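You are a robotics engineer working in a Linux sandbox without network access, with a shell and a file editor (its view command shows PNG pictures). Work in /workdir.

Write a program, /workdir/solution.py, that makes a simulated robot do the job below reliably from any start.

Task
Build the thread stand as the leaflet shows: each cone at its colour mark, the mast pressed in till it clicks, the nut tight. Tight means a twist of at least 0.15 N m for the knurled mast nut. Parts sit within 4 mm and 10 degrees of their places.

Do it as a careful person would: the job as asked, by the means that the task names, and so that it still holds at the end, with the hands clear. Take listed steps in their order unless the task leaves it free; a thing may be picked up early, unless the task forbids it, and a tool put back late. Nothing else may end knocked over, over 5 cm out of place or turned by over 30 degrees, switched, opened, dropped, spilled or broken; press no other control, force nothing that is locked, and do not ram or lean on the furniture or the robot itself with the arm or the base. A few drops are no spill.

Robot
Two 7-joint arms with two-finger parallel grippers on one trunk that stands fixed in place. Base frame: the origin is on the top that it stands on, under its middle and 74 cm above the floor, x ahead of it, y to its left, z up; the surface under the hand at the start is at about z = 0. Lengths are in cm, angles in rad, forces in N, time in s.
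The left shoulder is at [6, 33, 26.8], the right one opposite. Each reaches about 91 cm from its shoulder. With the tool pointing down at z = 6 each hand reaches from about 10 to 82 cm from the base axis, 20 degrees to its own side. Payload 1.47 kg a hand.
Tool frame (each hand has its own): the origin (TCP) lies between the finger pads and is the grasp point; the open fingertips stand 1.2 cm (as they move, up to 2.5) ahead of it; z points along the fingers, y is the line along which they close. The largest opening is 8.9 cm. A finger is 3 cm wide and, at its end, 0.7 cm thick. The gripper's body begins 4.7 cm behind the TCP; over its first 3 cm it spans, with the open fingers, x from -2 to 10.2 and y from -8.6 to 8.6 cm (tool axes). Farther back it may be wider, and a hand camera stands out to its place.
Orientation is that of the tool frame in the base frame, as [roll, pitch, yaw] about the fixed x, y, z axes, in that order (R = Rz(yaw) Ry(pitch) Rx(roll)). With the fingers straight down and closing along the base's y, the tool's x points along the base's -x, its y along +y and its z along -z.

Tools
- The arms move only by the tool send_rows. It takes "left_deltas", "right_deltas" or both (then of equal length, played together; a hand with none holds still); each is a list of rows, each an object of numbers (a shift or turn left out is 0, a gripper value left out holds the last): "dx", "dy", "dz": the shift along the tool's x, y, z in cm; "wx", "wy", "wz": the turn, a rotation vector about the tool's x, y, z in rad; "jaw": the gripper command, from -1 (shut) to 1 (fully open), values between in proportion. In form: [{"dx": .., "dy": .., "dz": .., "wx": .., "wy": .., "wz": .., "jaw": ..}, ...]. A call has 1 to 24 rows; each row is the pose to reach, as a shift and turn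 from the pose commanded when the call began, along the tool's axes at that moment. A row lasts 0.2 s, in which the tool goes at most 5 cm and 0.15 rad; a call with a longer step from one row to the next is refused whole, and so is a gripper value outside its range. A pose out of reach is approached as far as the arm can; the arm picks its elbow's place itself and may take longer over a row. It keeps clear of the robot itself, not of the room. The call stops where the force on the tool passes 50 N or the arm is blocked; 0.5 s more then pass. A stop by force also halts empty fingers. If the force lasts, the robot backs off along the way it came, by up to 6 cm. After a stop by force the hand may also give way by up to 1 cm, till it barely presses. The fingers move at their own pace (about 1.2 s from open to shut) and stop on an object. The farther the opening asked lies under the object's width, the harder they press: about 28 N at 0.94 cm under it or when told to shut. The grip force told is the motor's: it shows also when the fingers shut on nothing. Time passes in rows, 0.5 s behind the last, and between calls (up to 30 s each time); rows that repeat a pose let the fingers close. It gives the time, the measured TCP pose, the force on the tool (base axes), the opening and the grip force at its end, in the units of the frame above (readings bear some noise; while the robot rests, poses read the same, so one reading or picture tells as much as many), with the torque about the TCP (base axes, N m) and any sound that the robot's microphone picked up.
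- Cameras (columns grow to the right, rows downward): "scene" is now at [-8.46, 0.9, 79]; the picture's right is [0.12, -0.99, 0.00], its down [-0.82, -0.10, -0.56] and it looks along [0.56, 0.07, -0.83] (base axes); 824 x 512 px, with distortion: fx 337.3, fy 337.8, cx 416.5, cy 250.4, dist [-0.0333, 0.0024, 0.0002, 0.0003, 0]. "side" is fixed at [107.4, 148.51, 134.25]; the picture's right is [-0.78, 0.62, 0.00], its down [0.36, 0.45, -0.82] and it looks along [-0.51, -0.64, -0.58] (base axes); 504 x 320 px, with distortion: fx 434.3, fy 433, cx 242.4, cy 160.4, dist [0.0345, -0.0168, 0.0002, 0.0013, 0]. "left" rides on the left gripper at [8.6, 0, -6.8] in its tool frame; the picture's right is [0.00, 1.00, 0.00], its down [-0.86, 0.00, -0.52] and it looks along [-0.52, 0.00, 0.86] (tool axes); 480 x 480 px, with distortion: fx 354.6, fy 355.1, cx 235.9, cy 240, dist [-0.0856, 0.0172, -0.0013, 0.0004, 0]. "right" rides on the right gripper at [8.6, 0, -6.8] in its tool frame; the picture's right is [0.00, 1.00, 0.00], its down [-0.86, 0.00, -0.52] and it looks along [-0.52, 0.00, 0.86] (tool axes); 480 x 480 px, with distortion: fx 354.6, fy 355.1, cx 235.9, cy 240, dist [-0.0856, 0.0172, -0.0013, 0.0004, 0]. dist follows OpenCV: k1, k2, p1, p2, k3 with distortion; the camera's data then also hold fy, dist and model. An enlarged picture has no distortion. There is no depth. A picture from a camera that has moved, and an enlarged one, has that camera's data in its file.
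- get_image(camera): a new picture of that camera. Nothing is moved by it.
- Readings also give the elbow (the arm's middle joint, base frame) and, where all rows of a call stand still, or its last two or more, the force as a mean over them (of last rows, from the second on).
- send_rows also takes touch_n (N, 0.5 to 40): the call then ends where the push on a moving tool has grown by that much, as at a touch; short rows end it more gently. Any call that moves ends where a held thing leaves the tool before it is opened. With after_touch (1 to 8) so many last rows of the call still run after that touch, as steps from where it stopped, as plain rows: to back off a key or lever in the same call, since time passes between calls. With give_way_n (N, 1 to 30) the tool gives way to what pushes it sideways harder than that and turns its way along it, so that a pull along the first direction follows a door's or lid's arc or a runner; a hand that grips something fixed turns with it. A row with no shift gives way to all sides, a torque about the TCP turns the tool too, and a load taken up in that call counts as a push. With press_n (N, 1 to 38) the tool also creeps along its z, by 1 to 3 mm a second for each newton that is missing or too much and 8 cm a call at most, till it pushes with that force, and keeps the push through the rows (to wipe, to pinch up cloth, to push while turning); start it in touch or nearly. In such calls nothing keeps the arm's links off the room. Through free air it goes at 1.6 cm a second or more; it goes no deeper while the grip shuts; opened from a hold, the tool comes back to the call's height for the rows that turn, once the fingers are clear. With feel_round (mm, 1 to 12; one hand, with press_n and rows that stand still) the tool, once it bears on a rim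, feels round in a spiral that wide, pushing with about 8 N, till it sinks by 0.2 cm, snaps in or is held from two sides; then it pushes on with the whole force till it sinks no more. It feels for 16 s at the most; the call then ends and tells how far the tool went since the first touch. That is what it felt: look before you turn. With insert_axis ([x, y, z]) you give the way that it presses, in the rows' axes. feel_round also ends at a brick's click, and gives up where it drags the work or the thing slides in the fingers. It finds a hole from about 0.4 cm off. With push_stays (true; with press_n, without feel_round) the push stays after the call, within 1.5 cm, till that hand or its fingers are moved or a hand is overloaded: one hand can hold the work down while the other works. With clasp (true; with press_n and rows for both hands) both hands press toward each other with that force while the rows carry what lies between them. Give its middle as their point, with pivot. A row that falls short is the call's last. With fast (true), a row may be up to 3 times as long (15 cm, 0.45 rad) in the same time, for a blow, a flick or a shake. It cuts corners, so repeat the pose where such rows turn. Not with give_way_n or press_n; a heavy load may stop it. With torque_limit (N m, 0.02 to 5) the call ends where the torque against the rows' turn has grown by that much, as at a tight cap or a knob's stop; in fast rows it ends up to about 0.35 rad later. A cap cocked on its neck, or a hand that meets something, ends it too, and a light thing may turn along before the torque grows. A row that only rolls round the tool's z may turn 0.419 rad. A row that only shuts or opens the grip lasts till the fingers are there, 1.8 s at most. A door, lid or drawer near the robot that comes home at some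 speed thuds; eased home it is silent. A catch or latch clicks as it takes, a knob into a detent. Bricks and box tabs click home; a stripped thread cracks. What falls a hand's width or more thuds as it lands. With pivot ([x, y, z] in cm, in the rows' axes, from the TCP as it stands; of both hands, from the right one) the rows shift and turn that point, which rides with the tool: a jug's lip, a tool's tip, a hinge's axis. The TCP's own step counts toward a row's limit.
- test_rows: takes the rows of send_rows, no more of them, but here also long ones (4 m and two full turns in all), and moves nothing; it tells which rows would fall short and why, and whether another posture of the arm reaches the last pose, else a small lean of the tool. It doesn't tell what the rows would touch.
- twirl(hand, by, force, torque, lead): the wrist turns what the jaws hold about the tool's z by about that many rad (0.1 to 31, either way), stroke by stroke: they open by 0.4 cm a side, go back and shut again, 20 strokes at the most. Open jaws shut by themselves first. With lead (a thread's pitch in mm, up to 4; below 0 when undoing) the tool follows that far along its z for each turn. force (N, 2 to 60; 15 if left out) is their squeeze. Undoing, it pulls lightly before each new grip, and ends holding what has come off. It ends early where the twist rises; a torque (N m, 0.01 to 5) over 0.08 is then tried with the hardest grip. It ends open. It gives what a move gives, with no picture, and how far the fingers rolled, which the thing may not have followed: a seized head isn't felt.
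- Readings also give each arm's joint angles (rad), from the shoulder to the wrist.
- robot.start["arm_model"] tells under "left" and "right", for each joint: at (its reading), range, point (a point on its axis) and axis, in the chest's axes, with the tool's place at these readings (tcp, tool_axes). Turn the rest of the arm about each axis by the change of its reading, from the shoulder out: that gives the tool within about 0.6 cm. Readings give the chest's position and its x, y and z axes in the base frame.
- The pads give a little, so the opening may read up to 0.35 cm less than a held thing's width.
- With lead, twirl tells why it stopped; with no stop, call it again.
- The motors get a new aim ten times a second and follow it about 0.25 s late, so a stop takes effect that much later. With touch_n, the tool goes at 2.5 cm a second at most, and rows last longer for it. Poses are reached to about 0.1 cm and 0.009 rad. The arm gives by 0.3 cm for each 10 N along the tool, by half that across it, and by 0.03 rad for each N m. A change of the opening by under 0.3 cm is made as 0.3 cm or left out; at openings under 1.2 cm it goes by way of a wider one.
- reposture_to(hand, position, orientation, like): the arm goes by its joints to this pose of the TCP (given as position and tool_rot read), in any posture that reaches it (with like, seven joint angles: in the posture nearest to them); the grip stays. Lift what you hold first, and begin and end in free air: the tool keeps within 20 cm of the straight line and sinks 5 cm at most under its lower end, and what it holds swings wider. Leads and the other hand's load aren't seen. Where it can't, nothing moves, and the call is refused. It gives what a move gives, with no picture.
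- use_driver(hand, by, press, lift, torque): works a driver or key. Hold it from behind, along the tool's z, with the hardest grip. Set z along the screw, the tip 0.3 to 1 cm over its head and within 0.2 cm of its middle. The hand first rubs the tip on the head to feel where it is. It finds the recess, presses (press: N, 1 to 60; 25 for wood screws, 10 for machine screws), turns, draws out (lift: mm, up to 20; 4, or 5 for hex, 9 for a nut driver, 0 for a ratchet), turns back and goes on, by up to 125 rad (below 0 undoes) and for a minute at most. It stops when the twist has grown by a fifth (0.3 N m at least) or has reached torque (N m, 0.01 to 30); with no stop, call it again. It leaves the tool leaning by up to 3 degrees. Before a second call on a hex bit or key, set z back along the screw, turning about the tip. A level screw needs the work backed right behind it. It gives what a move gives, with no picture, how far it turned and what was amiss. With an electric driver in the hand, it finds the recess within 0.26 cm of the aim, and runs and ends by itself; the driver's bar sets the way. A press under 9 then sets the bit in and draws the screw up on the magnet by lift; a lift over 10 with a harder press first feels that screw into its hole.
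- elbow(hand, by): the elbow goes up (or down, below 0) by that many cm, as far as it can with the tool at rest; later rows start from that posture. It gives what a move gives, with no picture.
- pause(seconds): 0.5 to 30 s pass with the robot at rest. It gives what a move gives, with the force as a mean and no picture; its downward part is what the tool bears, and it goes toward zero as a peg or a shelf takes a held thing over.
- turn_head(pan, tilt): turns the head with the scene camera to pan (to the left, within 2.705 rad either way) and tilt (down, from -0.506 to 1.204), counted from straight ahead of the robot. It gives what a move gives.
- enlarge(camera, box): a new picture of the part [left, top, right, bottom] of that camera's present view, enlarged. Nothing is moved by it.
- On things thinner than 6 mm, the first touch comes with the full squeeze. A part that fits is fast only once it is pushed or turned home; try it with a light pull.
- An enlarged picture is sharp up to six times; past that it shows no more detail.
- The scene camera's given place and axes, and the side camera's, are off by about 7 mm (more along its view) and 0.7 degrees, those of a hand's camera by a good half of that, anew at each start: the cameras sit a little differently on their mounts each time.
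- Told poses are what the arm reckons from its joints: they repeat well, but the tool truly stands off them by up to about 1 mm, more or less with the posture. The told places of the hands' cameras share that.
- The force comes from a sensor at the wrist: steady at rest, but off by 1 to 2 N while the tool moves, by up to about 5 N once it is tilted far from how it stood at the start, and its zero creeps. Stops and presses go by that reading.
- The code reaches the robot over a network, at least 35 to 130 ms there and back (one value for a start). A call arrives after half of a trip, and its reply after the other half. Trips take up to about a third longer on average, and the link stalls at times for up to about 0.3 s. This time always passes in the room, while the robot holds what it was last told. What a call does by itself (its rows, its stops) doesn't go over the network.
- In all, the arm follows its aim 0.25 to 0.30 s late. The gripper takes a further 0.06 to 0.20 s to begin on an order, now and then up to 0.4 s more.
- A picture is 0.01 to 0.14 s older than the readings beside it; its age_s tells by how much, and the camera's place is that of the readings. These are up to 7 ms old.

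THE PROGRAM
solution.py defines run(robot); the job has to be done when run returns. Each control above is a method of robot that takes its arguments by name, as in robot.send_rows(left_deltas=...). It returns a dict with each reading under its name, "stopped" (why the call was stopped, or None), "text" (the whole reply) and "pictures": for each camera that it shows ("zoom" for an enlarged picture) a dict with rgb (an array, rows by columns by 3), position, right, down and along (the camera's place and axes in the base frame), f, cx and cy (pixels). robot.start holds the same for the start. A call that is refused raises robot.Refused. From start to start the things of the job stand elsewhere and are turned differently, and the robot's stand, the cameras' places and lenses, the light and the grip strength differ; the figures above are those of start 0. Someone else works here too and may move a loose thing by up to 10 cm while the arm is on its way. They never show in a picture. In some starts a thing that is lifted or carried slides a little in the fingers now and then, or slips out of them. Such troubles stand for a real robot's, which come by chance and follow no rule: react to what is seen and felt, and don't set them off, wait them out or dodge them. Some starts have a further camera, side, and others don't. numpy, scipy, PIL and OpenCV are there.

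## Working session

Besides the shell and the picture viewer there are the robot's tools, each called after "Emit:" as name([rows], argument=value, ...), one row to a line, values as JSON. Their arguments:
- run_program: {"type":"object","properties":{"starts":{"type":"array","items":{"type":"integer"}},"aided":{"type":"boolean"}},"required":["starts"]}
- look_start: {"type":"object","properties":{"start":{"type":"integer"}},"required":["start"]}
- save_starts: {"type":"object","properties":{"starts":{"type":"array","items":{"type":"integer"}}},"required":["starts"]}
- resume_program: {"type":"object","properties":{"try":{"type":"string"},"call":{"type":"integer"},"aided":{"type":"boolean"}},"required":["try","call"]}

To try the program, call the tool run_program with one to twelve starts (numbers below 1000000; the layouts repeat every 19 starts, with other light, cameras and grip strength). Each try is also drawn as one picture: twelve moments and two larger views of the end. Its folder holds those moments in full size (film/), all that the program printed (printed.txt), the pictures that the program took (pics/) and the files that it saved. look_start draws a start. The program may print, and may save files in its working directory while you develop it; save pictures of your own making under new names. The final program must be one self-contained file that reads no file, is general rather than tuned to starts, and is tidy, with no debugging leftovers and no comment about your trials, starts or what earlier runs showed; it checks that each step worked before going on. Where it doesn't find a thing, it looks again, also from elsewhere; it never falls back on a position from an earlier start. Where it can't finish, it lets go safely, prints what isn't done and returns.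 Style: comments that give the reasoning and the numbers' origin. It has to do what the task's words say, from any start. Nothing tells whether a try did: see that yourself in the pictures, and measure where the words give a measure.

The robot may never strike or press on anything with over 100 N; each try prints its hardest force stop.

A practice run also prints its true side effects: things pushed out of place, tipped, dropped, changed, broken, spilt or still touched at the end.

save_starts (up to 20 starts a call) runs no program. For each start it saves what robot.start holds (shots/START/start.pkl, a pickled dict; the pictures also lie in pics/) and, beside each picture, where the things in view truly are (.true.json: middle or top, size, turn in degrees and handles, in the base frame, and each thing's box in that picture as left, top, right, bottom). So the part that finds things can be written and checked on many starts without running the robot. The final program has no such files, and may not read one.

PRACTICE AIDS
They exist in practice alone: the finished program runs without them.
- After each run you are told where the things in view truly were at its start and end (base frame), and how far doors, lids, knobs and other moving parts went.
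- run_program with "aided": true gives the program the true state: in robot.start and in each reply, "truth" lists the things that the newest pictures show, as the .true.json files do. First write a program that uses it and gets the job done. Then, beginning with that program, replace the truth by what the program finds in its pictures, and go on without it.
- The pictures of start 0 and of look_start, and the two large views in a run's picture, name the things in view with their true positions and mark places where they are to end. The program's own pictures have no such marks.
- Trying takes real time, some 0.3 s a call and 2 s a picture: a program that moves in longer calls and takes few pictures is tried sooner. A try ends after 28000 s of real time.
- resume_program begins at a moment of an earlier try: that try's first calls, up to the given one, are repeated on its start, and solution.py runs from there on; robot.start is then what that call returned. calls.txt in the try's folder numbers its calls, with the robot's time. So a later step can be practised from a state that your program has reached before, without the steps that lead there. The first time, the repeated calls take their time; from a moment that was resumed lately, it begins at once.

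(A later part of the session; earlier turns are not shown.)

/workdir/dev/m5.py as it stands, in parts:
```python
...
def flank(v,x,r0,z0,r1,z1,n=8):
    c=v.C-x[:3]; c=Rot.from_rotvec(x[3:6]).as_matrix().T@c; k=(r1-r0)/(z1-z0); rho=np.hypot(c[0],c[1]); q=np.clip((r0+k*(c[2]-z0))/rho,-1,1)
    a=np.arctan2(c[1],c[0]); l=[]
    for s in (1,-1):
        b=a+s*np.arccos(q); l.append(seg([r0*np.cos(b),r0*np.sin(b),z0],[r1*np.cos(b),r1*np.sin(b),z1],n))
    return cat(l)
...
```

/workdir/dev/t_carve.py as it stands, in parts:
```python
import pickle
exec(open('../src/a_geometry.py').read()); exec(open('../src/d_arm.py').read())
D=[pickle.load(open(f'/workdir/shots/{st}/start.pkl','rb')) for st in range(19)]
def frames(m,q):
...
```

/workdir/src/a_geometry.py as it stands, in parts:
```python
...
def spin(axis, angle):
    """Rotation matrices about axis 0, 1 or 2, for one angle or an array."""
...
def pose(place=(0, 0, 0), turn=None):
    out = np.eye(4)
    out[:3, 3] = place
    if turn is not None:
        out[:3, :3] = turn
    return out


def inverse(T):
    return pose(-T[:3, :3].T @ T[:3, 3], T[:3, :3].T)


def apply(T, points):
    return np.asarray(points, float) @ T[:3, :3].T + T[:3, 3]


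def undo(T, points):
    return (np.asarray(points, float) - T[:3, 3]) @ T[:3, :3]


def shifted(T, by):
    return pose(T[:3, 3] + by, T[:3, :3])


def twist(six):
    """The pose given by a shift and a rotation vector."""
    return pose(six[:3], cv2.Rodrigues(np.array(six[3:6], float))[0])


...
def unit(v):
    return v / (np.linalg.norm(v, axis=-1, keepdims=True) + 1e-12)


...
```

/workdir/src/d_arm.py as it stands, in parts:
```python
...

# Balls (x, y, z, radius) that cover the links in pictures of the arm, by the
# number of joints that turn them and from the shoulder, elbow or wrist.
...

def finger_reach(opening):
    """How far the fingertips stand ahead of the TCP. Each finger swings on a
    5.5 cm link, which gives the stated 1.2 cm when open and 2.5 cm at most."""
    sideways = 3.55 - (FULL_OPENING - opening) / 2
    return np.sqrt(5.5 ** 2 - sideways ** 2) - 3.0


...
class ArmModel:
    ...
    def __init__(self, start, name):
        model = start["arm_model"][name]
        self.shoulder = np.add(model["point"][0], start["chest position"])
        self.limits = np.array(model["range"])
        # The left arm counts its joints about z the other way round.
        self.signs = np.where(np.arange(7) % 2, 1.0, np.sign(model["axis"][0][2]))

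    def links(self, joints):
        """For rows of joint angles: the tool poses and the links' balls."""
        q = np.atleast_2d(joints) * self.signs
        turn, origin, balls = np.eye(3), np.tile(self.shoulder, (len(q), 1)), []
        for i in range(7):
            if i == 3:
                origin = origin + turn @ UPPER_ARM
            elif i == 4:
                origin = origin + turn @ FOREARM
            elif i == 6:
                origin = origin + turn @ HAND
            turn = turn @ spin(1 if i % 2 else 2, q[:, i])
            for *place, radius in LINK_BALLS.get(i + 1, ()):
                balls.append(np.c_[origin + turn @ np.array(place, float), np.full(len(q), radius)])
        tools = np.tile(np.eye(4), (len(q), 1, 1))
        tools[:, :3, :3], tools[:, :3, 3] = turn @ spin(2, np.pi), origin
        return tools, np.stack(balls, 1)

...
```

View /workdir/tmp/m.jpg

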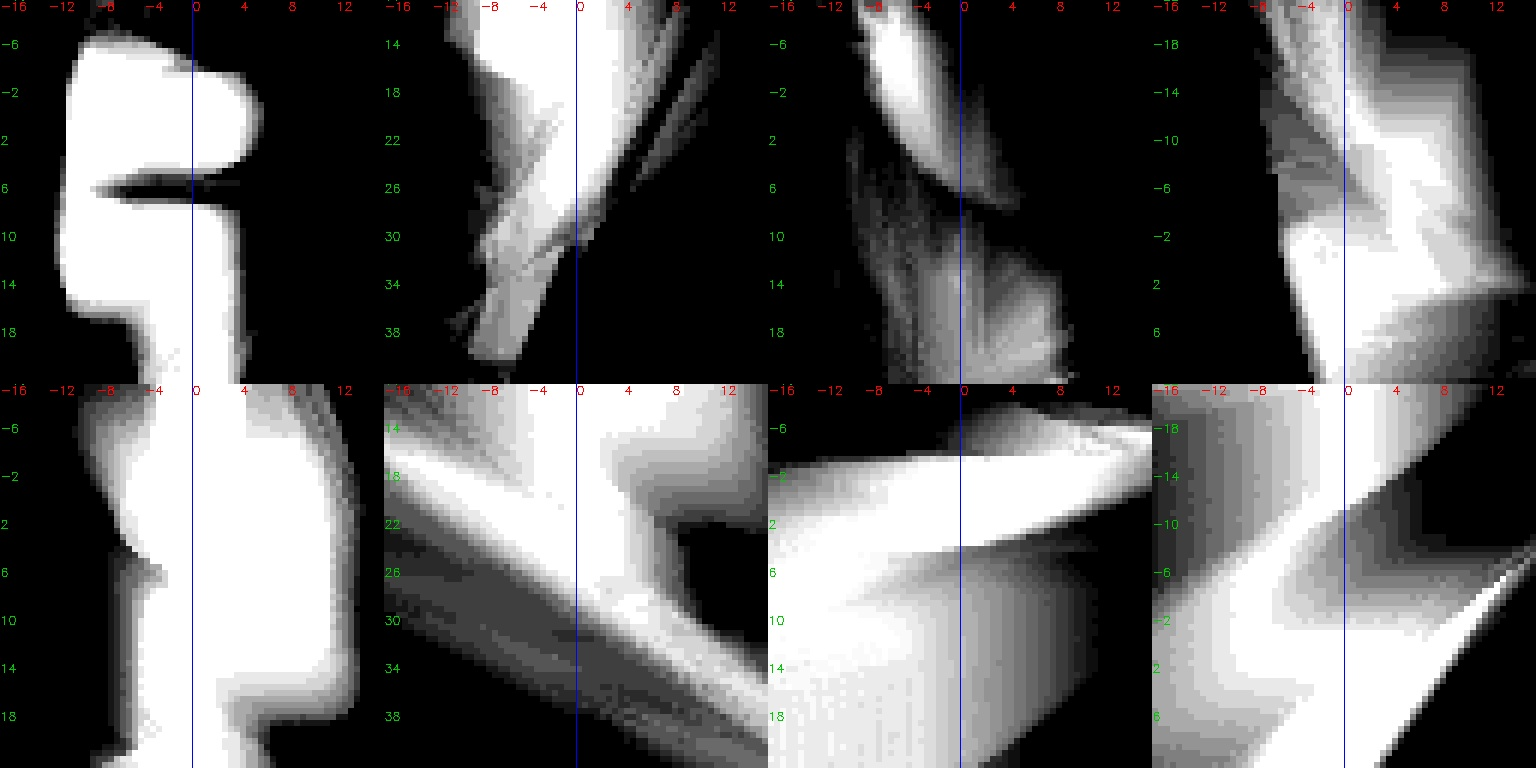

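```bash
cd /workdir/src; python3 - <<'EOF'
s=open('d_arm.py').read()
a=s.index('# Balls (x, y, z, radius) that cover'); b=s.index('def finger_reach')
s=s[:a]+'''# Balls (x, y, z, radius) that cover the right arm's links in the scene camera's
# pictures, by the number of joints that turn them, from the shoulder, elbow or
# wrist. The left arm is its mirror image.
LINK_BALLS = {
    2: [(0, 0, 0, 5.5), (0, 7.5, 0, 5), (0, 8, 6, 4.5), (0, 7.5, 12, 5), (0, 0, 12, 5), (0, 0, 18, 4.5)],
    3: [(1, 0, 23, 5), (5.25, 0, 29.3, 5.5)],
    4: [(0, -7, 0, 5), (-7.75, -6, 1, 5), (-7.75, 0, 3, 5), (-7.75, 0, 9, 4.7), (-7.75, 0, 15, 4.7)],
    5: [(0, 0, -14, 4.5), (0, -3, -10, 4), (0, -6.5, -6, 3.7), (0, -6.5, 0, 4)],
    6: [(0, 0, 0, 4.5), (-4, 0, 0, 4.5), (-7.6, 0, -0.5, 4.2), (-7.6, 0, 3.5, 4.2),
        (-4, 0, 3, 4), (-7.6, 0, 7.5, 4.2)],
}


'''+s[b:]
s=s.replace('''            for *place, radius in LINK_BALLS.get(i + 1, ()):
                balls.append(np.c_[origin + turn @ np.array(place, float), np.full(len(q), radius)])
''','''            for x, y, z, radius in LINK_BALLS.get(i + 1, ()):
                balls.append(np.c_[origin + turn @ np.array([x, y * self.signs[0], z]), np.full(len(q), radius)])
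''')
open('d_arm.py','w').write(s)
EOF
cat > b_shapes.py <<'EOF'


# ---------------------------------------------------------------------------
# The things of the job, as tubes and boxes. One description serves to find a
# thing in a picture, to tell what hides it, and to keep the hands off it.
# ---------------------------------------------------------------------------

Tube = namedtuple("Tube", "z0 z1 r0 r1 bore colour")     # round the thing's z
Box = namedtuple("Box", "size centre colour")
EDGE_STEP = 0.22       # spacing of the points that stand for an edge


def circle(radius, centre):
    a = np.linspace(0, TAU, int(np.clip(TAU * radius / EDGE_STEP, 16, 48)), endpoint=False)
    return np.c_[centre + radius * np.c_[np.cos(a), np.sin(a), 0 * a], -np.sin(a), np.cos(a), 0 * a]


def line(p, q):
    """Points along an edge, each with the edge's direction. The ends are left
    out, where a picture blurs one edge into the next."""
    p, q = np.array(p, float), np.array(q, float)
    count = int(np.clip(np.linalg.norm(q - p) / EDGE_STEP, 2, 28))
    share = (np.arange(count)[:, None] + 1) / (count + 1)
    return np.c_[p + share * (q - p), np.tile(unit(q - p), (count, 1))]


def rectangle(size, centre):
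    c = [np.add(centre, [sx * size[0] / 2, sy * size[1] / 2, 0]) for sx, sy in ((1, 1), (-1, 1), (-1, -1), (1, -1))]
    return np.vstack([line(c[i - 1], c[i]) for i in range(4)])


class Shape:
    def __init__(self, tubes=(), boxes=(), marks=(), patches=()):
        """marks are further edges, patches are further (point, colour) spots
        that face along z."""
        self.tubes, self.boxes = tubes, boxes
        edges, skin, hull = list(marks), [(*p, 0, 0, 1, c) for p, c in patches], []
        for t in tubes:
            for z, r, side in ((t.z0, t.r0, -1), (t.z1, t.r1, 1)):
                edges += [circle(v, (0, 0, z)) for v in (r, t.bore) if v]
                hull.append(circle(r, (0, 0, z))[:, :3])
                skin += [(*p[:3], 0, 0, side, t.colour) for p in circle((r + t.bore) / 2, (0, 0, z))[::2]]
            for share in np.linspace(0.2, 0.8, max(1, int(t.z1 - t.z0))):
                ring = circle(t.r0 + share * (t.r1 - t.r0), (0, 0, t.z0 + share * (t.z1 - t.z0)))[::2]
                skin += [(*p[:3], p[4], -p[3], 0, t.colour) for p in ring]
        for b in boxes:
            signs = np.array(list(itertools.product((-1, 1), repeat=3)))
            corners = b.centre + signs * np.divide(b.size, 2)
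            hull.append(corners)
            edges += [line(corners[i], corners[j]) for i, j in itertools.combinations(range(8), 2)
                      if (signs[i] != signs[j]).sum() == 1]
            long = int(np.argmax(b.size))
            for axis, side in itertools.product(range(3), (-1, 1)):
                normal = side * np.eye(3)[axis]
                for share in np.linspace(-0.4, 0.4, 1 if axis == long else int(b.size[long] / 1.5) + 1):
                    spot = b.centre + (normal / 2 + (axis != long) * share * np.eye(3)[long]) * b.size
                    skin.append((*spot, *normal, b.colour))
        self.hull = np.vstack(hull)
        self.middle = (self.hull.min(0) + self.hull.max(0)) / 2
        self.radius = np.linalg.norm(self.hull - self.middle, axis=1).max()
        self.fixed_edges = np.vstack(edges)
        self.skin = np.array([s[:6] for s in skin], float)
        self.skin_colours = np.array([s[6] for s in skin])

    def distance(self, points):
        """Signed distance of points, given in the shape's frame."""
        x, y, z = points[..., 0], points[..., 1], points[..., 2]
        best = np.full(z.shape, np.inf)
        r = np.hypot(x, y) if self.tubes else None
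        for t in self.tubes:
            side = r - np.interp(z, (t.z0, t.z1), (t.r0, t.r1))
            if t.bore:
                side = np.maximum(side, t.bore - r)
            end = np.maximum(t.z0 - z, z - t.z1)
            best = np.minimum(best, np.where((side > 0) & (end > 0), np.hypot(side, end), np.maximum(side, end)))
        for b in self.boxes:
            dx, dy, dz = (abs(v - c) - s / 2 for v, c, s in zip((x, y, z), b.centre, b.size))
            outside = np.sqrt(np.maximum(dx, 0) ** 2 + np.maximum(dy, 0) ** 2 + np.maximum(dz, 0) ** 2)
            best = np.minimum(best, outside + np.minimum(np.maximum(np.maximum(dx, dy), dz), 0))
        return best

    def hides(self, points, eye, margin):
        """Which points lie behind the shape, swollen by margin, for this eye."""
        rays = unit(eye - points)
        nearest = ((self.middle - points) * rays).sum(1)
        miss = np.linalg.norm(points + nearest[:, None] * rays - self.middle, axis=1)
        half = np.sqrt(np.maximum((self.radius + abs(margin)) ** 2 - miss ** 2, 0))
        at, end = np.maximum(nearest - half, 0.03), nearest + half
        hidden, going = np.zeros(len(points), bool), np.flatnonzero((half > 0) & (end > 0))
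        while len(going):
            gap = self.distance(points[going] + at[going, None] * rays[going]) - margin
            hidden[going] = gap < 0
            at[going] += np.maximum(gap, 0.1)
            going = going[(gap >= 0) & (at[going] < end[going])]
        return hidden

    def edges(self, eye):
        """The edges and outlines that an eye sees, in the shape's frame."""
        edges = [self.fixed_edges]
        for t in self.tubes:
            # A tube's outline runs where the line of sight grazes its flank.
            graze = (t.r0 + (t.r1 - t.r0) / (t.z1 - t.z0) * (eye[2] - t.z0)) / (np.hypot(*eye[:2]) + 1e-9)
            if abs(graze) < 0.95 and t.z1 - t.z0 > 0.5:
                for a in np.arctan2(eye[1], eye[0]) + np.arccos(graze) * np.array([1, -1]):
                    out = np.array([np.cos(a), np.sin(a), 0])
                    edges.append(line(t.r0 * out + t.z0 * UP, t.r1 * out + t.z1 * UP))
        edges = np.vstack(edges)
        edges = edges[self.distance(edges[:, :3]) > -0.01]
        return edges[~self.hides(edges[:, :3], eye, -0.012)]

    def spots(self, eye):
        """Points of the surface that face the eye, and their colours."""
        seen = (unit(eye - self.skin[:, :3]) * self.skin[:, 3:]).sum(1) > 0.3
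        seen[seen] = ~self.hides(self.skin[seen, :3] + 0.02 * self.skin[seen, 3:], eye, 0.0)
        return self.skin[seen, :3], self.skin_colours[seen]


# All sizes were measured in enlarged pictures taken from several sides. Each
# part's frame has its origin in the middle of the face that goes down in the
# finished stand, and its x along the stand.
BASE_TOP, SOCKET_TOP, BOARD_TOP, REST_TOP = 2.0, 3.5, 1.2, 2.4
ROW_Y = 0.5                    # the holes and the socket lie off the base's middle
STATIONS = (-11.0, -4.7, 4.7, 11.0)
MARK_Y = -3.4
CONE_COLOURS = ("red", "yellow", "teal", "pink")


def cone_shape(colour):
    return Shape([Tube(0, 0.3, 2.15, 2.15, 1.3, "white"), Tube(0.72, 7.5, 2.15, 1.56, 0, colour),
                  Tube(7.5, 8.2, 0.89, 0.89, 0.6, "white")])


SHAPES = {
    "base": Shape(
        boxes=[Box((29, 9, BASE_TOP), (0, 0, BASE_TOP / 2), "slate"), Box((3.24, 2.44, 1.5), (0, ROW_Y, 2.75), "")],
        marks=[circle(0.86, (x, ROW_Y, BASE_TOP)) for x in STATIONS]
        + [rectangle((3.2, 1.4), (x, MARK_Y, BASE_TOP)) for x in STATIONS]
        + [rectangle((2.14, 1.34), (0, ROW_Y, SOCKET_TOP))]),
    "pin": Shape([Tube(0.06, 8.94, 0.5, 0.5, 0, "")], marks=[circle(0.38, (0, 0, 0)), circle(0.38, (0, 0, 9))]),
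    "saucer": Shape([Tube(0, 1.2, 2.6, 2.6, 2.37, "white"), Tube(0, 0.25, 2.37, 2.37, 0.55, "white")]),
    "holder": Shape([Tube(0, 3.4, 1.2, 0.85, 0.55, "black")]),
    **{colour: cone_shape(colour) for colour in CONE_COLOURS},
    "mast": Shape([Tube(17.5, 18.85, 0.3, 0.3, 0, "")],
                  [Box((1.8, 1.0, 16.5), (0, 0, 8.25), "grey"), Box((1.2, 0.8, 1.0), (0, 0, 17.0), "grey")]),
    "guide": Shape(
        boxes=[Box((10.8, 1.8, 0.6), (s * 6.8, 0, 0.3), "slate") for s in (-1, 1)]
        + [Box((2.8, 2.2, 1.0), (0, 0, 0.5), "")],
        marks=[circle(0.62, (x, 0, 0.72)) for x in STATIONS] + [rectangle((1.28, 0.88), (0, 0, 1.0))]),
    "nut": Shape([Tube(0, 0.7, 0.8, 0.8, 0.31, "brass"), Tube(0.7, 1.92, 1.3, 1.3, 0.31, "brass")]),
    "cup": Shape([Tube(0, 1.6, 1.1, 1.1, 0.58, "brown")]),
    "rest": Shape(boxes=[Box((10, 1, 1.2), (0, 0, 0.6), "brown")]),
    # An A3 sheet on a card. Its frame has x across the sheet and z up along it.
    "leaflet": Shape(boxes=[Box((42, 0.4, 29.7), (0, 0, 14.85), "")]),
}


class Thing:
    def __init__(self, kind, place, shape=None):
        self.kind, self.pose, self.shape = kind, place, shape or SHAPES[kind]

    @property
    def middle(self):
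        return apply(self.pose, self.shape.middle)

    @property
    def axis(self):
        return self.pose[:3, 2]

    def at(self, place):
        return Thing(self.kind, place, self.shape)

    def distance(self, points):
        return self.shape.distance(undo(self.pose, points))
EOF
cat > c_vision.py <<'EOF'


# ---------------------------------------------------------------------------
# Pictures: projecting the shapes, scoring a guess, and fitting it to edges.
# ---------------------------------------------------------------------------

def sample(image, pixels):
    """Bilinear values of an image at an array of (column, row) places."""
    flat = pixels.reshape(-1, 2).astype(np.float32)
    padded = np.resize(flat, (-(-len(flat) // 1024), 1024, 2))
    values = cv2.remap(image, padded, None, cv2.INTER_LINEAR, borderMode=cv2.BORDER_REPLICATE)
    return values.reshape((-1,) + image.shape[2:])[:len(flat)].reshape(pixels.shape[:-1] + image.shape[2:])


class View:
    """One picture with its camera. mount is that camera's error of place and
    turn; the array is shared, so a better calibration mends earlier views."""

    def __init__(self, picture, mount, blockers=(), balls=None):
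        self.rgb = np.asarray(picture["rgb"], np.float32)
        u, _, vt = np.linalg.svd(np.array([picture["right"], picture["down"], picture["along"]], float).T)
        self.told = pose(picture["position"], u @ vt)
        self.focal = np.array([picture["f"], picture.get("fy", picture["f"])], float)
        # cx and cy count from a pixel's corner, OpenCV from its middle.
        self.centre = np.array([picture["cx"], picture["cy"]], float) - 0.5
        self.dist = np.array(picture.get("dist", np.zeros(5)), float)
        self.mount, self.blockers, self.balls = mount, list(blockers), balls
        self.fields = {}

    @property
    def eye(self):
        return self.told @ twist(self.mount)

    def project(self, points, eye=None):
        p = undo(self.eye if eye is None else eye, points)
        xy = p[..., :2] / np.maximum(p[..., 2:], 1e-3)
        if self.dist.any():
            k1, k2, p1, p2, k3 = self.dist
            x, y = xy[..., 0], xy[..., 1]
            r = np.minimum(x * x + y * y, 2.5)
            gain = 1 + r * (k1 + r * (k2 + r * k3))
            xy = np.stack([x * gain + 2 * p1 * x * y + p2 * (r + 2 * x * x),
                           y * gain + 2 * p2 * x * y + p1 * (r + 2 * y * y)], -1)
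        return xy * self.focal + self.centre

    def ground(self, pixels, height):
        """Where the rays through these pixels meet the level at that height."""
        K = np.array([[self.focal[0], 0, self.centre[0]], [0, self.focal[1], self.centre[1]], [0, 0, 1]])
        xy = cv2.undistortPoints(np.array(pixels, float).reshape(-1, 1, 2), K, self.dist).reshape(-1, 2)
        eye = self.eye
        rays = np.c_[xy, np.ones(len(xy))] @ eye[:3, :3].T
        return eye[:3, 3] + rays * ((height - eye[2, 3]) / np.minimum(rays[:, 2], -1e-3))[:, None]

    def scale(self, point):
        """Pixels for each cm at this point."""
        return self.focal[0] / max(undo(self.eye, point)[2], 1.0)

    def inside(self, pixels, border=4):
        return (pixels >= border).all(-1) & (pixels < np.array(self.rgb.shape[1::-1]) - border).all(-1)

    def shows(self, points, others=()):
        """Which points lie in the picture, clear of the robot and of others."""
        eye = self.eye[:3, 3]
        seen = self.inside(self.project(points))
        for thing in (*self.blockers, *others):
            seen[seen] = ~thing.shape.hides(undo(thing.pose, points[seen]), undo(thing.pose, eye), 0.06)
        if self.balls is not None and seen.any():
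            rays, to_balls = unit(points[seen] - eye), self.balls[:, :3] - eye
            along = rays @ to_balls.T
            crossed = (to_balls ** 2).sum(1) - along ** 2 < self.balls[:, 3] ** 2
            nearer = along < np.linalg.norm(points[seen] - eye, axis=1)[:, None]
            seen[seen] = ~(crossed & nearer & (along > 0)).any(1)
        return seen

    def edges(self, thing, others=()):
        """The thing's edge points that this picture can show, in its frame."""
        edges = thing.shape.edges(undo(thing.pose, self.eye[:3, 3]))
        return edges[self.shows(apply(thing.pose, edges[:, :3]), others)]

    def outline(self, place, edges):
        """Pixels of edge points, and the unit normals of the edges there."""
        at = self.project(apply(place, edges[:, :3]))
        way = unit(self.project(apply(place, edges[:, :3] + 0.01 * edges[:, 3:])) - at)
        return at, np.c_[-way[:, 1], way[:, 0]]

    def field(self, spread):
        """The direction of the edges at each pixel, as a doubled angle so that
        light on dark and dark on light count alike. Its length nears 1 where
        the brightness steps by well over 5 %, whatever the light."""
        spread = 0.7 * 1.4 ** round(np.log(max(spread, 0.7) / 0.7) / np.log(1.4))
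        if spread not in self.fields:
            level = cv2.GaussianBlur(np.log(self.rgb + 20), (0, 0), 0.8)
            gx, gy = (cv2.Sobel(level, -1, dx, 1 - dx, scale=0.125) for dx in (1, 0))
            parts = np.stack([(gx * gx - gy * gy).mean(2), (2 * gx * gy).mean(2), (gx * gx + gy * gy).mean(2)], -1)
            parts = cv2.GaussianBlur(parts, (0, 0), spread)
            self.fields[spread] = parts[..., :2] / (parts[..., 2:] + 0.012 ** 2 / max(spread, 1.0))
        return self.fields[spread]

    def agreement(self, at, normals, spread):
        """For each edge point, from -1 to 1: does an edge run that way there?"""
        doubled = np.stack([normals[..., 0] ** 2 - normals[..., 1] ** 2, 2 * normals[..., 0] * normals[..., 1]], -1)
        return (sample(self.field(spread), at) * doubled).sum(-1) * self.inside(at, 1)

    def nearest_edges(self, at, normals, reach):
        """Search across each edge point for the strongest step within reach
        pixels. Gives the places found and a weight for each, 0 for none."""
        steps = np.arange(-reach - 3, reach + 3.01, 0.5)
        across = at[:, None] + steps[:, None] * normals[:, None]
        way = np.c_[normals[:, 1], -normals[:, 0]][:, None]
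        profile = sum(sample(self.rgb, across + k * way) for k in (-2.0, -0.7, 0.7, 2.0)) / 4
        slope = np.linalg.norm(gaussian_filter1d(profile, 1.4, axis=1, order=1), axis=2)
        contrast = slope / (profile.mean(2) + 20)
        peak = (slope[:, 1:-1] > slope[:, :-2]) & (slope[:, 1:-1] >= slope[:, 2:]) & (abs(steps[1:-1]) <= reach)
        merit = peak * np.sqrt(contrast[:, 1:-1]) * np.exp(-(steps[1:-1] / reach) ** 2)
        rows, i = np.arange(len(at)), merit.argmax(1) + 1
        before, top, after = slope[rows, i - 1], slope[rows, i], slope[rows, i + 1]
        offset = steps[i] + np.clip(0.25 * (before - after) / (before - 2 * top + after - 1e-9), -0.25, 0.25)
        weight = np.clip((contrast[rows, i] - 0.008) / 0.03, 0, 1) * (merit.max(1) > 0)
        return at + offset[:, None] * normals, weight


def support(thing, views, others=()):
    """How well the pictures' edges bear a guess out, from 0 for none to 1, and
    the share of its edges that the best picture shows."""
    values, share = [], 0.0
    for view in views:
        every = thing.shape.edges(undo(thing.pose, view.eye[:3, 3]))
        edges = every[view.shows(apply(thing.pose, every[:, :3]), others)]
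        share = max(share, len(edges) / max(len(every), 1))
        if len(edges):
            values.append(view.agreement(*view.outline(thing.pose, edges), 0.03 * view.scale(thing.middle)))
    return (float(np.concatenate(values).mean()) if values else 0.0), share


def slide(thing, view, reach, others=(), axes=np.eye(3)[:2]):
    """The thing shifted, by up to reach along two axes, to where its edges fit
    the picture best. This takes a guess near enough for fit_edges."""
    scale = view.scale(thing.middle)
    while True:
        edges = view.edges(thing, others)
        if len(edges) < 8:
            return thing
        step = max(reach / 14, 0.03, 0.7 / scale)
        ticks = np.arange(-reach, reach + step / 2, step)
        shifts = np.stack(np.meshgrid(ticks, ticks), -1).reshape(-1, 2) @ axes
        edges = edges[::len(edges) // 250 + 1]
        normals = view.outline(thing.pose, edges)[1]
        at = view.project(apply(thing.pose, edges[:, :3]) + shifts[:, None])
        score = view.agreement(at, normals, 0.6 * step * scale).mean(1)
        thing = thing.at(shifted(thing.pose, shifts[score.argmax()]))
        if step <= max(0.05, 1 / scale):
            return thing
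        reach = 2.5 * step


def fit_edges(sightings, place, sigma, reaches):
    """Least squares over parameters x, each with its prior spread in sigma.
    sightings are (view, thing, others); place(x, k) gives the k-th sighting's
    eye and the thing's pose. Each round pairs the edge points anew with what
    the picture has within that round's reach (cm)."""
    sigma = np.asarray(sigma, float)
    free = np.flatnonzero(sigma > 0)
    x = np.zeros(len(sigma))
    for reach in reaches:
        pairs = []
        for k, (view, thing, others) in enumerate(sightings):
            eye, where = place(x, k)
            # A changed eye is put on the thing, so that the view can stay as it is.
            seen = thing.at(view.eye @ inverse(eye) @ where)
            edges = view.edges(seen, others)
            if len(edges):
                at, normals = view.outline(seen.pose, edges)
                found, weight = view.nearest_edges(at, normals, max(2.0, reach * view.scale(seen.middle)))
                pairs.append((k, view, edges[:, :3], found, normals, weight))
        if not pairs:
            break

        def misses(x):
            out = []
            for k, view, points, found, normals, _ in pairs:
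                eye, where = place(x, k)
                out.append(((view.project(apply(where, points), eye) - found) * normals).sum(1))
            return np.concatenate(out)

        miss, weight = misses(x), np.concatenate([p[-1] for p in pairs])
        if (weight > 0).sum() < 6:
            break
        J = np.stack([(misses(x + 1e-4 * np.eye(len(x))[i]) - miss) / 1e-4 for i in free], 1)
        prior, step = 1 / sigma[free] ** 2, np.zeros(len(free))
        for _ in range(8):
            left = miss + J @ step
            spread = max(0.4, 1.5 * np.median(abs(left[weight > 0])))
            # Neighbouring points err together, so about eight count as one.
            w = weight / (spread ** 2 + left ** 2) / 8
            step = np.linalg.solve(J.T @ (w[:, None] * J) + np.diag(prior), -J.T @ (w * miss) - prior * x[free])
        x[free] += step
    return x


def refine(thing, views, sigma, others=(), reaches=(0.15, 0.1, 0.06, 0.05), axes=None):
    """The thing fitted to the pictures. sigma tells how far it may shift along,
    and turn about, the axes (the base frame's, if none are given)."""
    frame = pose(thing.middle, axes)
    own = inverse(frame) @ thing.pose
    eyes = [view.eye for view in views]
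    x = fit_edges([(view, thing, others) for view in views],
                  lambda x, k: (eyes[k], frame @ twist(x) @ own), sigma, reaches)
    return thing.at(frame @ twist(x) @ own)
EOF
cd ../dev; cat > core.py <<'EOF'
import glob,pickle,time,json,sys,os
for _f in sorted(glob.glob('/workdir/src/*.py')): exec(compile(open(_f).read(),_f,'exec'))
np.set_printoptions(precision=2,suppress=True,linewidth=170)
def overlay(view,things,k=1.0,label='',dots=True):
    im=cv2.resize(view.rgb[...,::-1].astype(np.uint8),None,fx=k,fy=k,interpolation=cv2.INTER_CUBIC if k>1 else cv2.INTER_AREA)
    for t in things:
        e=view.edges(t,[o for o in things if o is not t and np.linalg.norm(o.middle-t.middle)<15])
        for p in (view.project(apply(t.pose,e[:,:3]))+.5)*k-.5: cv2.circle(im,tuple((p*16).round().astype(int)),10,(255,255,0),-1,cv2.LINE_AA,4)
    cv2.putText(im,str(label),(3,16),0,0.55,(0,0,255),2); return im
def sheet(ims,cols,name='/workdir/tmp/m.jpg'):
    h=max(i.shape[0] for i in ims); w=max(i.shape[1] for i in ims); rows=-(-len(ims)//cols); out=np.zeros((rows*h,cols*w,3),np.uint8)
    for n,i in enumerate(ims): out[n//cols*h:n//cols*h+i.shape[0],n%cols*w:n%cols*w+i.shape[1]]=i
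    cv2.imwrite(name,out,[1,90])
def start(st): return pickle.load(open(f'/workdir/shots/{st}/start.pkl','rb'))
def truth(st): return json.load(open(f'/workdir/shots/{st%19}/pics/000_scene.true.json'))['things']
EOF
cat > t_leaf.py <<'EOF'
from core import *
ims=[]
def find_leaflet(view):
    lean=spin(2,np.pi/2)@spin(0,-0.53)
    best=[]
    for yaw in np.arange(-0.24,0.25,0.02):
        t=slide(Thing('leaflet',pose((27,0,0.3),spin(2,yaw)@lean)),view,9)
        best.append((support(t,[view])[0],yaw,t))
    s,yaw,t=max(best,key=lambda b:b[0])
    return refine(t,[view],[1,1,0,0,0,.03],reaches=(.6,.4,.3)),s
for st in range(19):
    v=View(start(st)['pictures']['scene'],np.zeros(6)); t0=time.time()
    t,s=find_leaflet(v); print(st,t.pose[:3,3],np.degrees(np.arctan2(t.pose[1,0],t.pose[0,0])).round(1),round(s,2),support(t,[v]),round(time.time()-t0,1))
    ims.append(overlay(v,[t])[250:420,200:660])
sheet(ims,4)
EOF
python3 t_leaf.py
```

```text
0 [27.87  2.6   0.3 ] 85.8 0.89 (0.8843427070695715, 1.0) 1.2
1 [28.58  3.5   0.3 ] 87.6 0.87 (0.8679207403493575, 1.0) 1.3
2 [27.6  -5.03  0.3 ] 88.7 0.81 (0.794761743455013, 1.0) 1.4
3 [27.53  1.74  0.3 ] 89.7 0.81 (0.7915747828009152, 1.0) 1.5
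4 [28.69  3.69  0.3 ] 88.7 0.79 (0.7203905103087107, 1.0) 1.5
5 [27.91  3.63  0.3 ] 88.2 0.84 (0.8272447040991471, 1.0) 1.6
6 [25.96 -0.91  0.3 ] 93.2 0.74 (0.7204601961778425, 1.0) 1.2
7 [27.06 -0.25  0.3 ] 92.2 0.79 (0.7757962124166511, 1.0) 1.6
8 [26.27 -2.13  0.3 ] 90.6 0.84 (0.8407650357528001, 1.0) 1.5
9 [27.19 -4.4   0.3 ] 88.3 0.84 (0.8182686295328107, 1.0) 1.5
10 [27.66  1.43  0.3 ] 94.4 0.84 (0.8256597409323485, 1.0) 1.5
11 [28.61  4.94  0.3 ] 91.7 0.83 (0.8395042780167921, 1.0) 1.4
12 [28.05 -2.92  0.3 ] 93.8 0.87 (0.8506436920936757, 1.0) 1.4
13 [27.98  0.05  0.3 ] 93.2 0.84 (0.840208539418929, 1.0) 1.4
14 [27.9   4.39  0.3 ] 93.1 0.89 (0.8737556881160837, 1.0) 1.4
15 [27.48 -4.29  0.3 ] 88.6 0.82 (0.811139854683674, 1.0) 1.6
16 [27.56 -1.98  0.3 ] 91.0 0.84 (0.8251674633335612, 1.0) 1.5
17 [27.37 -0.65  0.3 ] 91.5 0.85 (0.8438430214883815, 1.0) 1.8
18 [27.84 -4.05  0.3 ] 90.7 0.79 (0.8034003372201955, 1.0) 1.6
```

View /workdir/tmp/m.jpg

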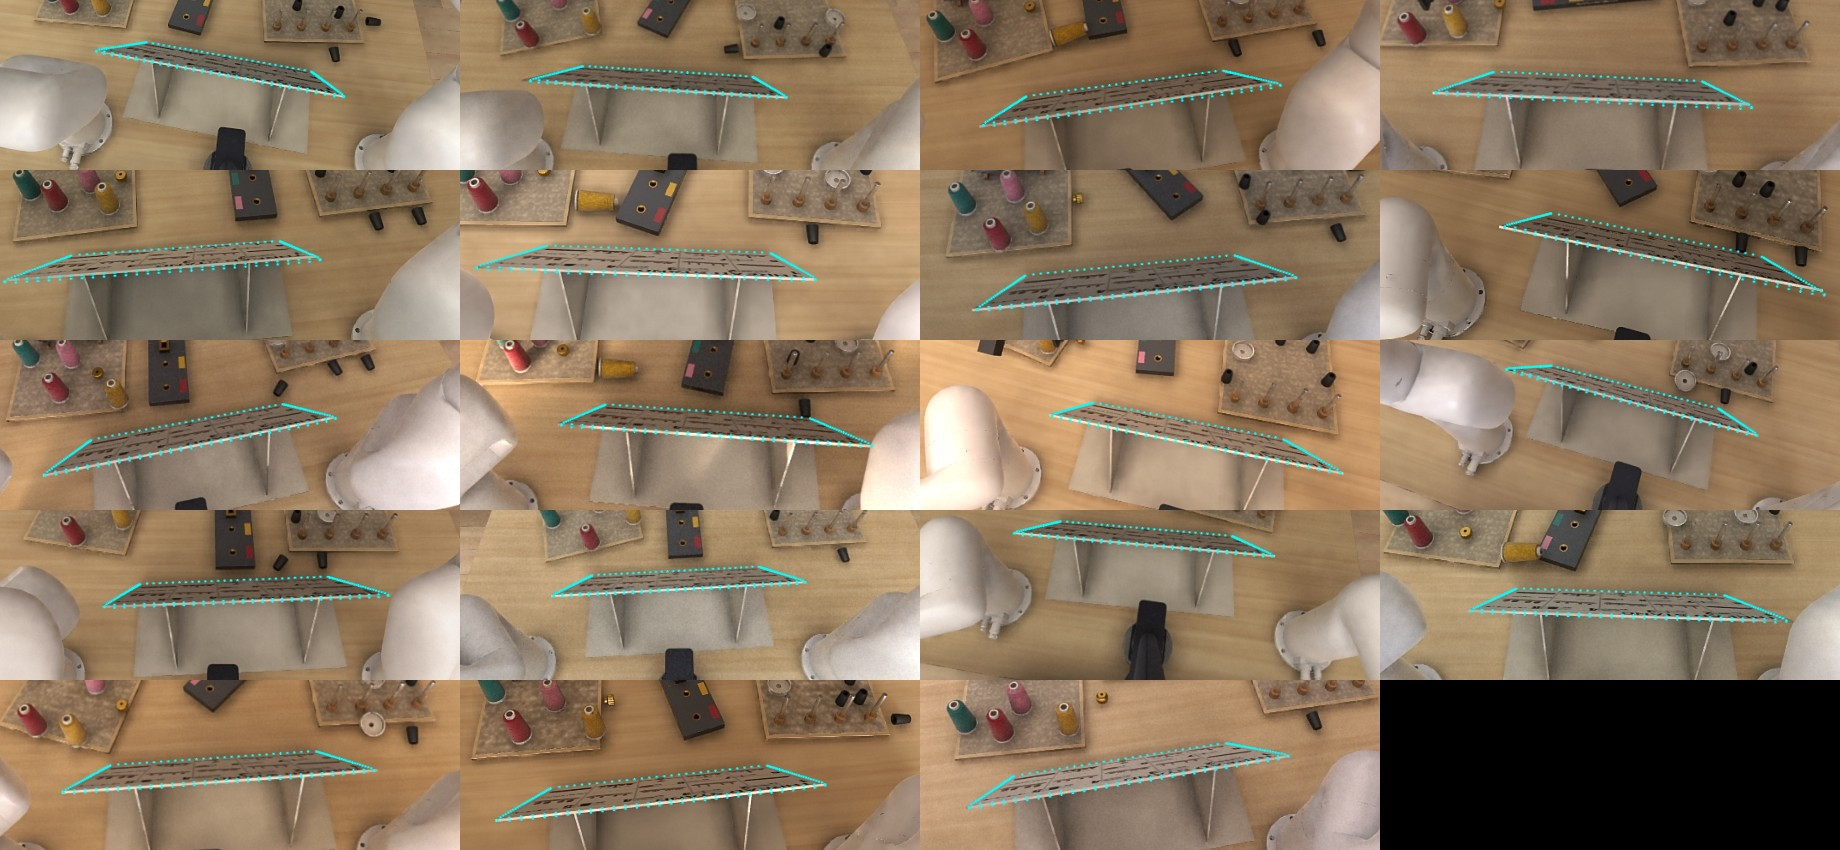

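```bash
cd /workdir && ls && wc -l src/* dev/*
```

```text
dev
pics
runs
shots
solution.py
src
start0
tmp
   79 src/a_geometry.py
  173 src/b_shapes.py
  208 src/c_vision.py
  114 src/d_arm.py
    1 dev/cal4.npy
   15 dev/core.py
   50 dev/lib0.py
    8 dev/m1.py
   43 dev/m2.py
   13 dev/m3.py
   14 dev/m4.py
   45 dev/m5.py
   19 dev/m6.py
   20 dev/m7.py
   77 dev/meas.py
   12 dev/mont.py
   17 dev/t_arm.py
   30 dev/t_carve.py
   15 dev/t_leaf.py
  953 total
```

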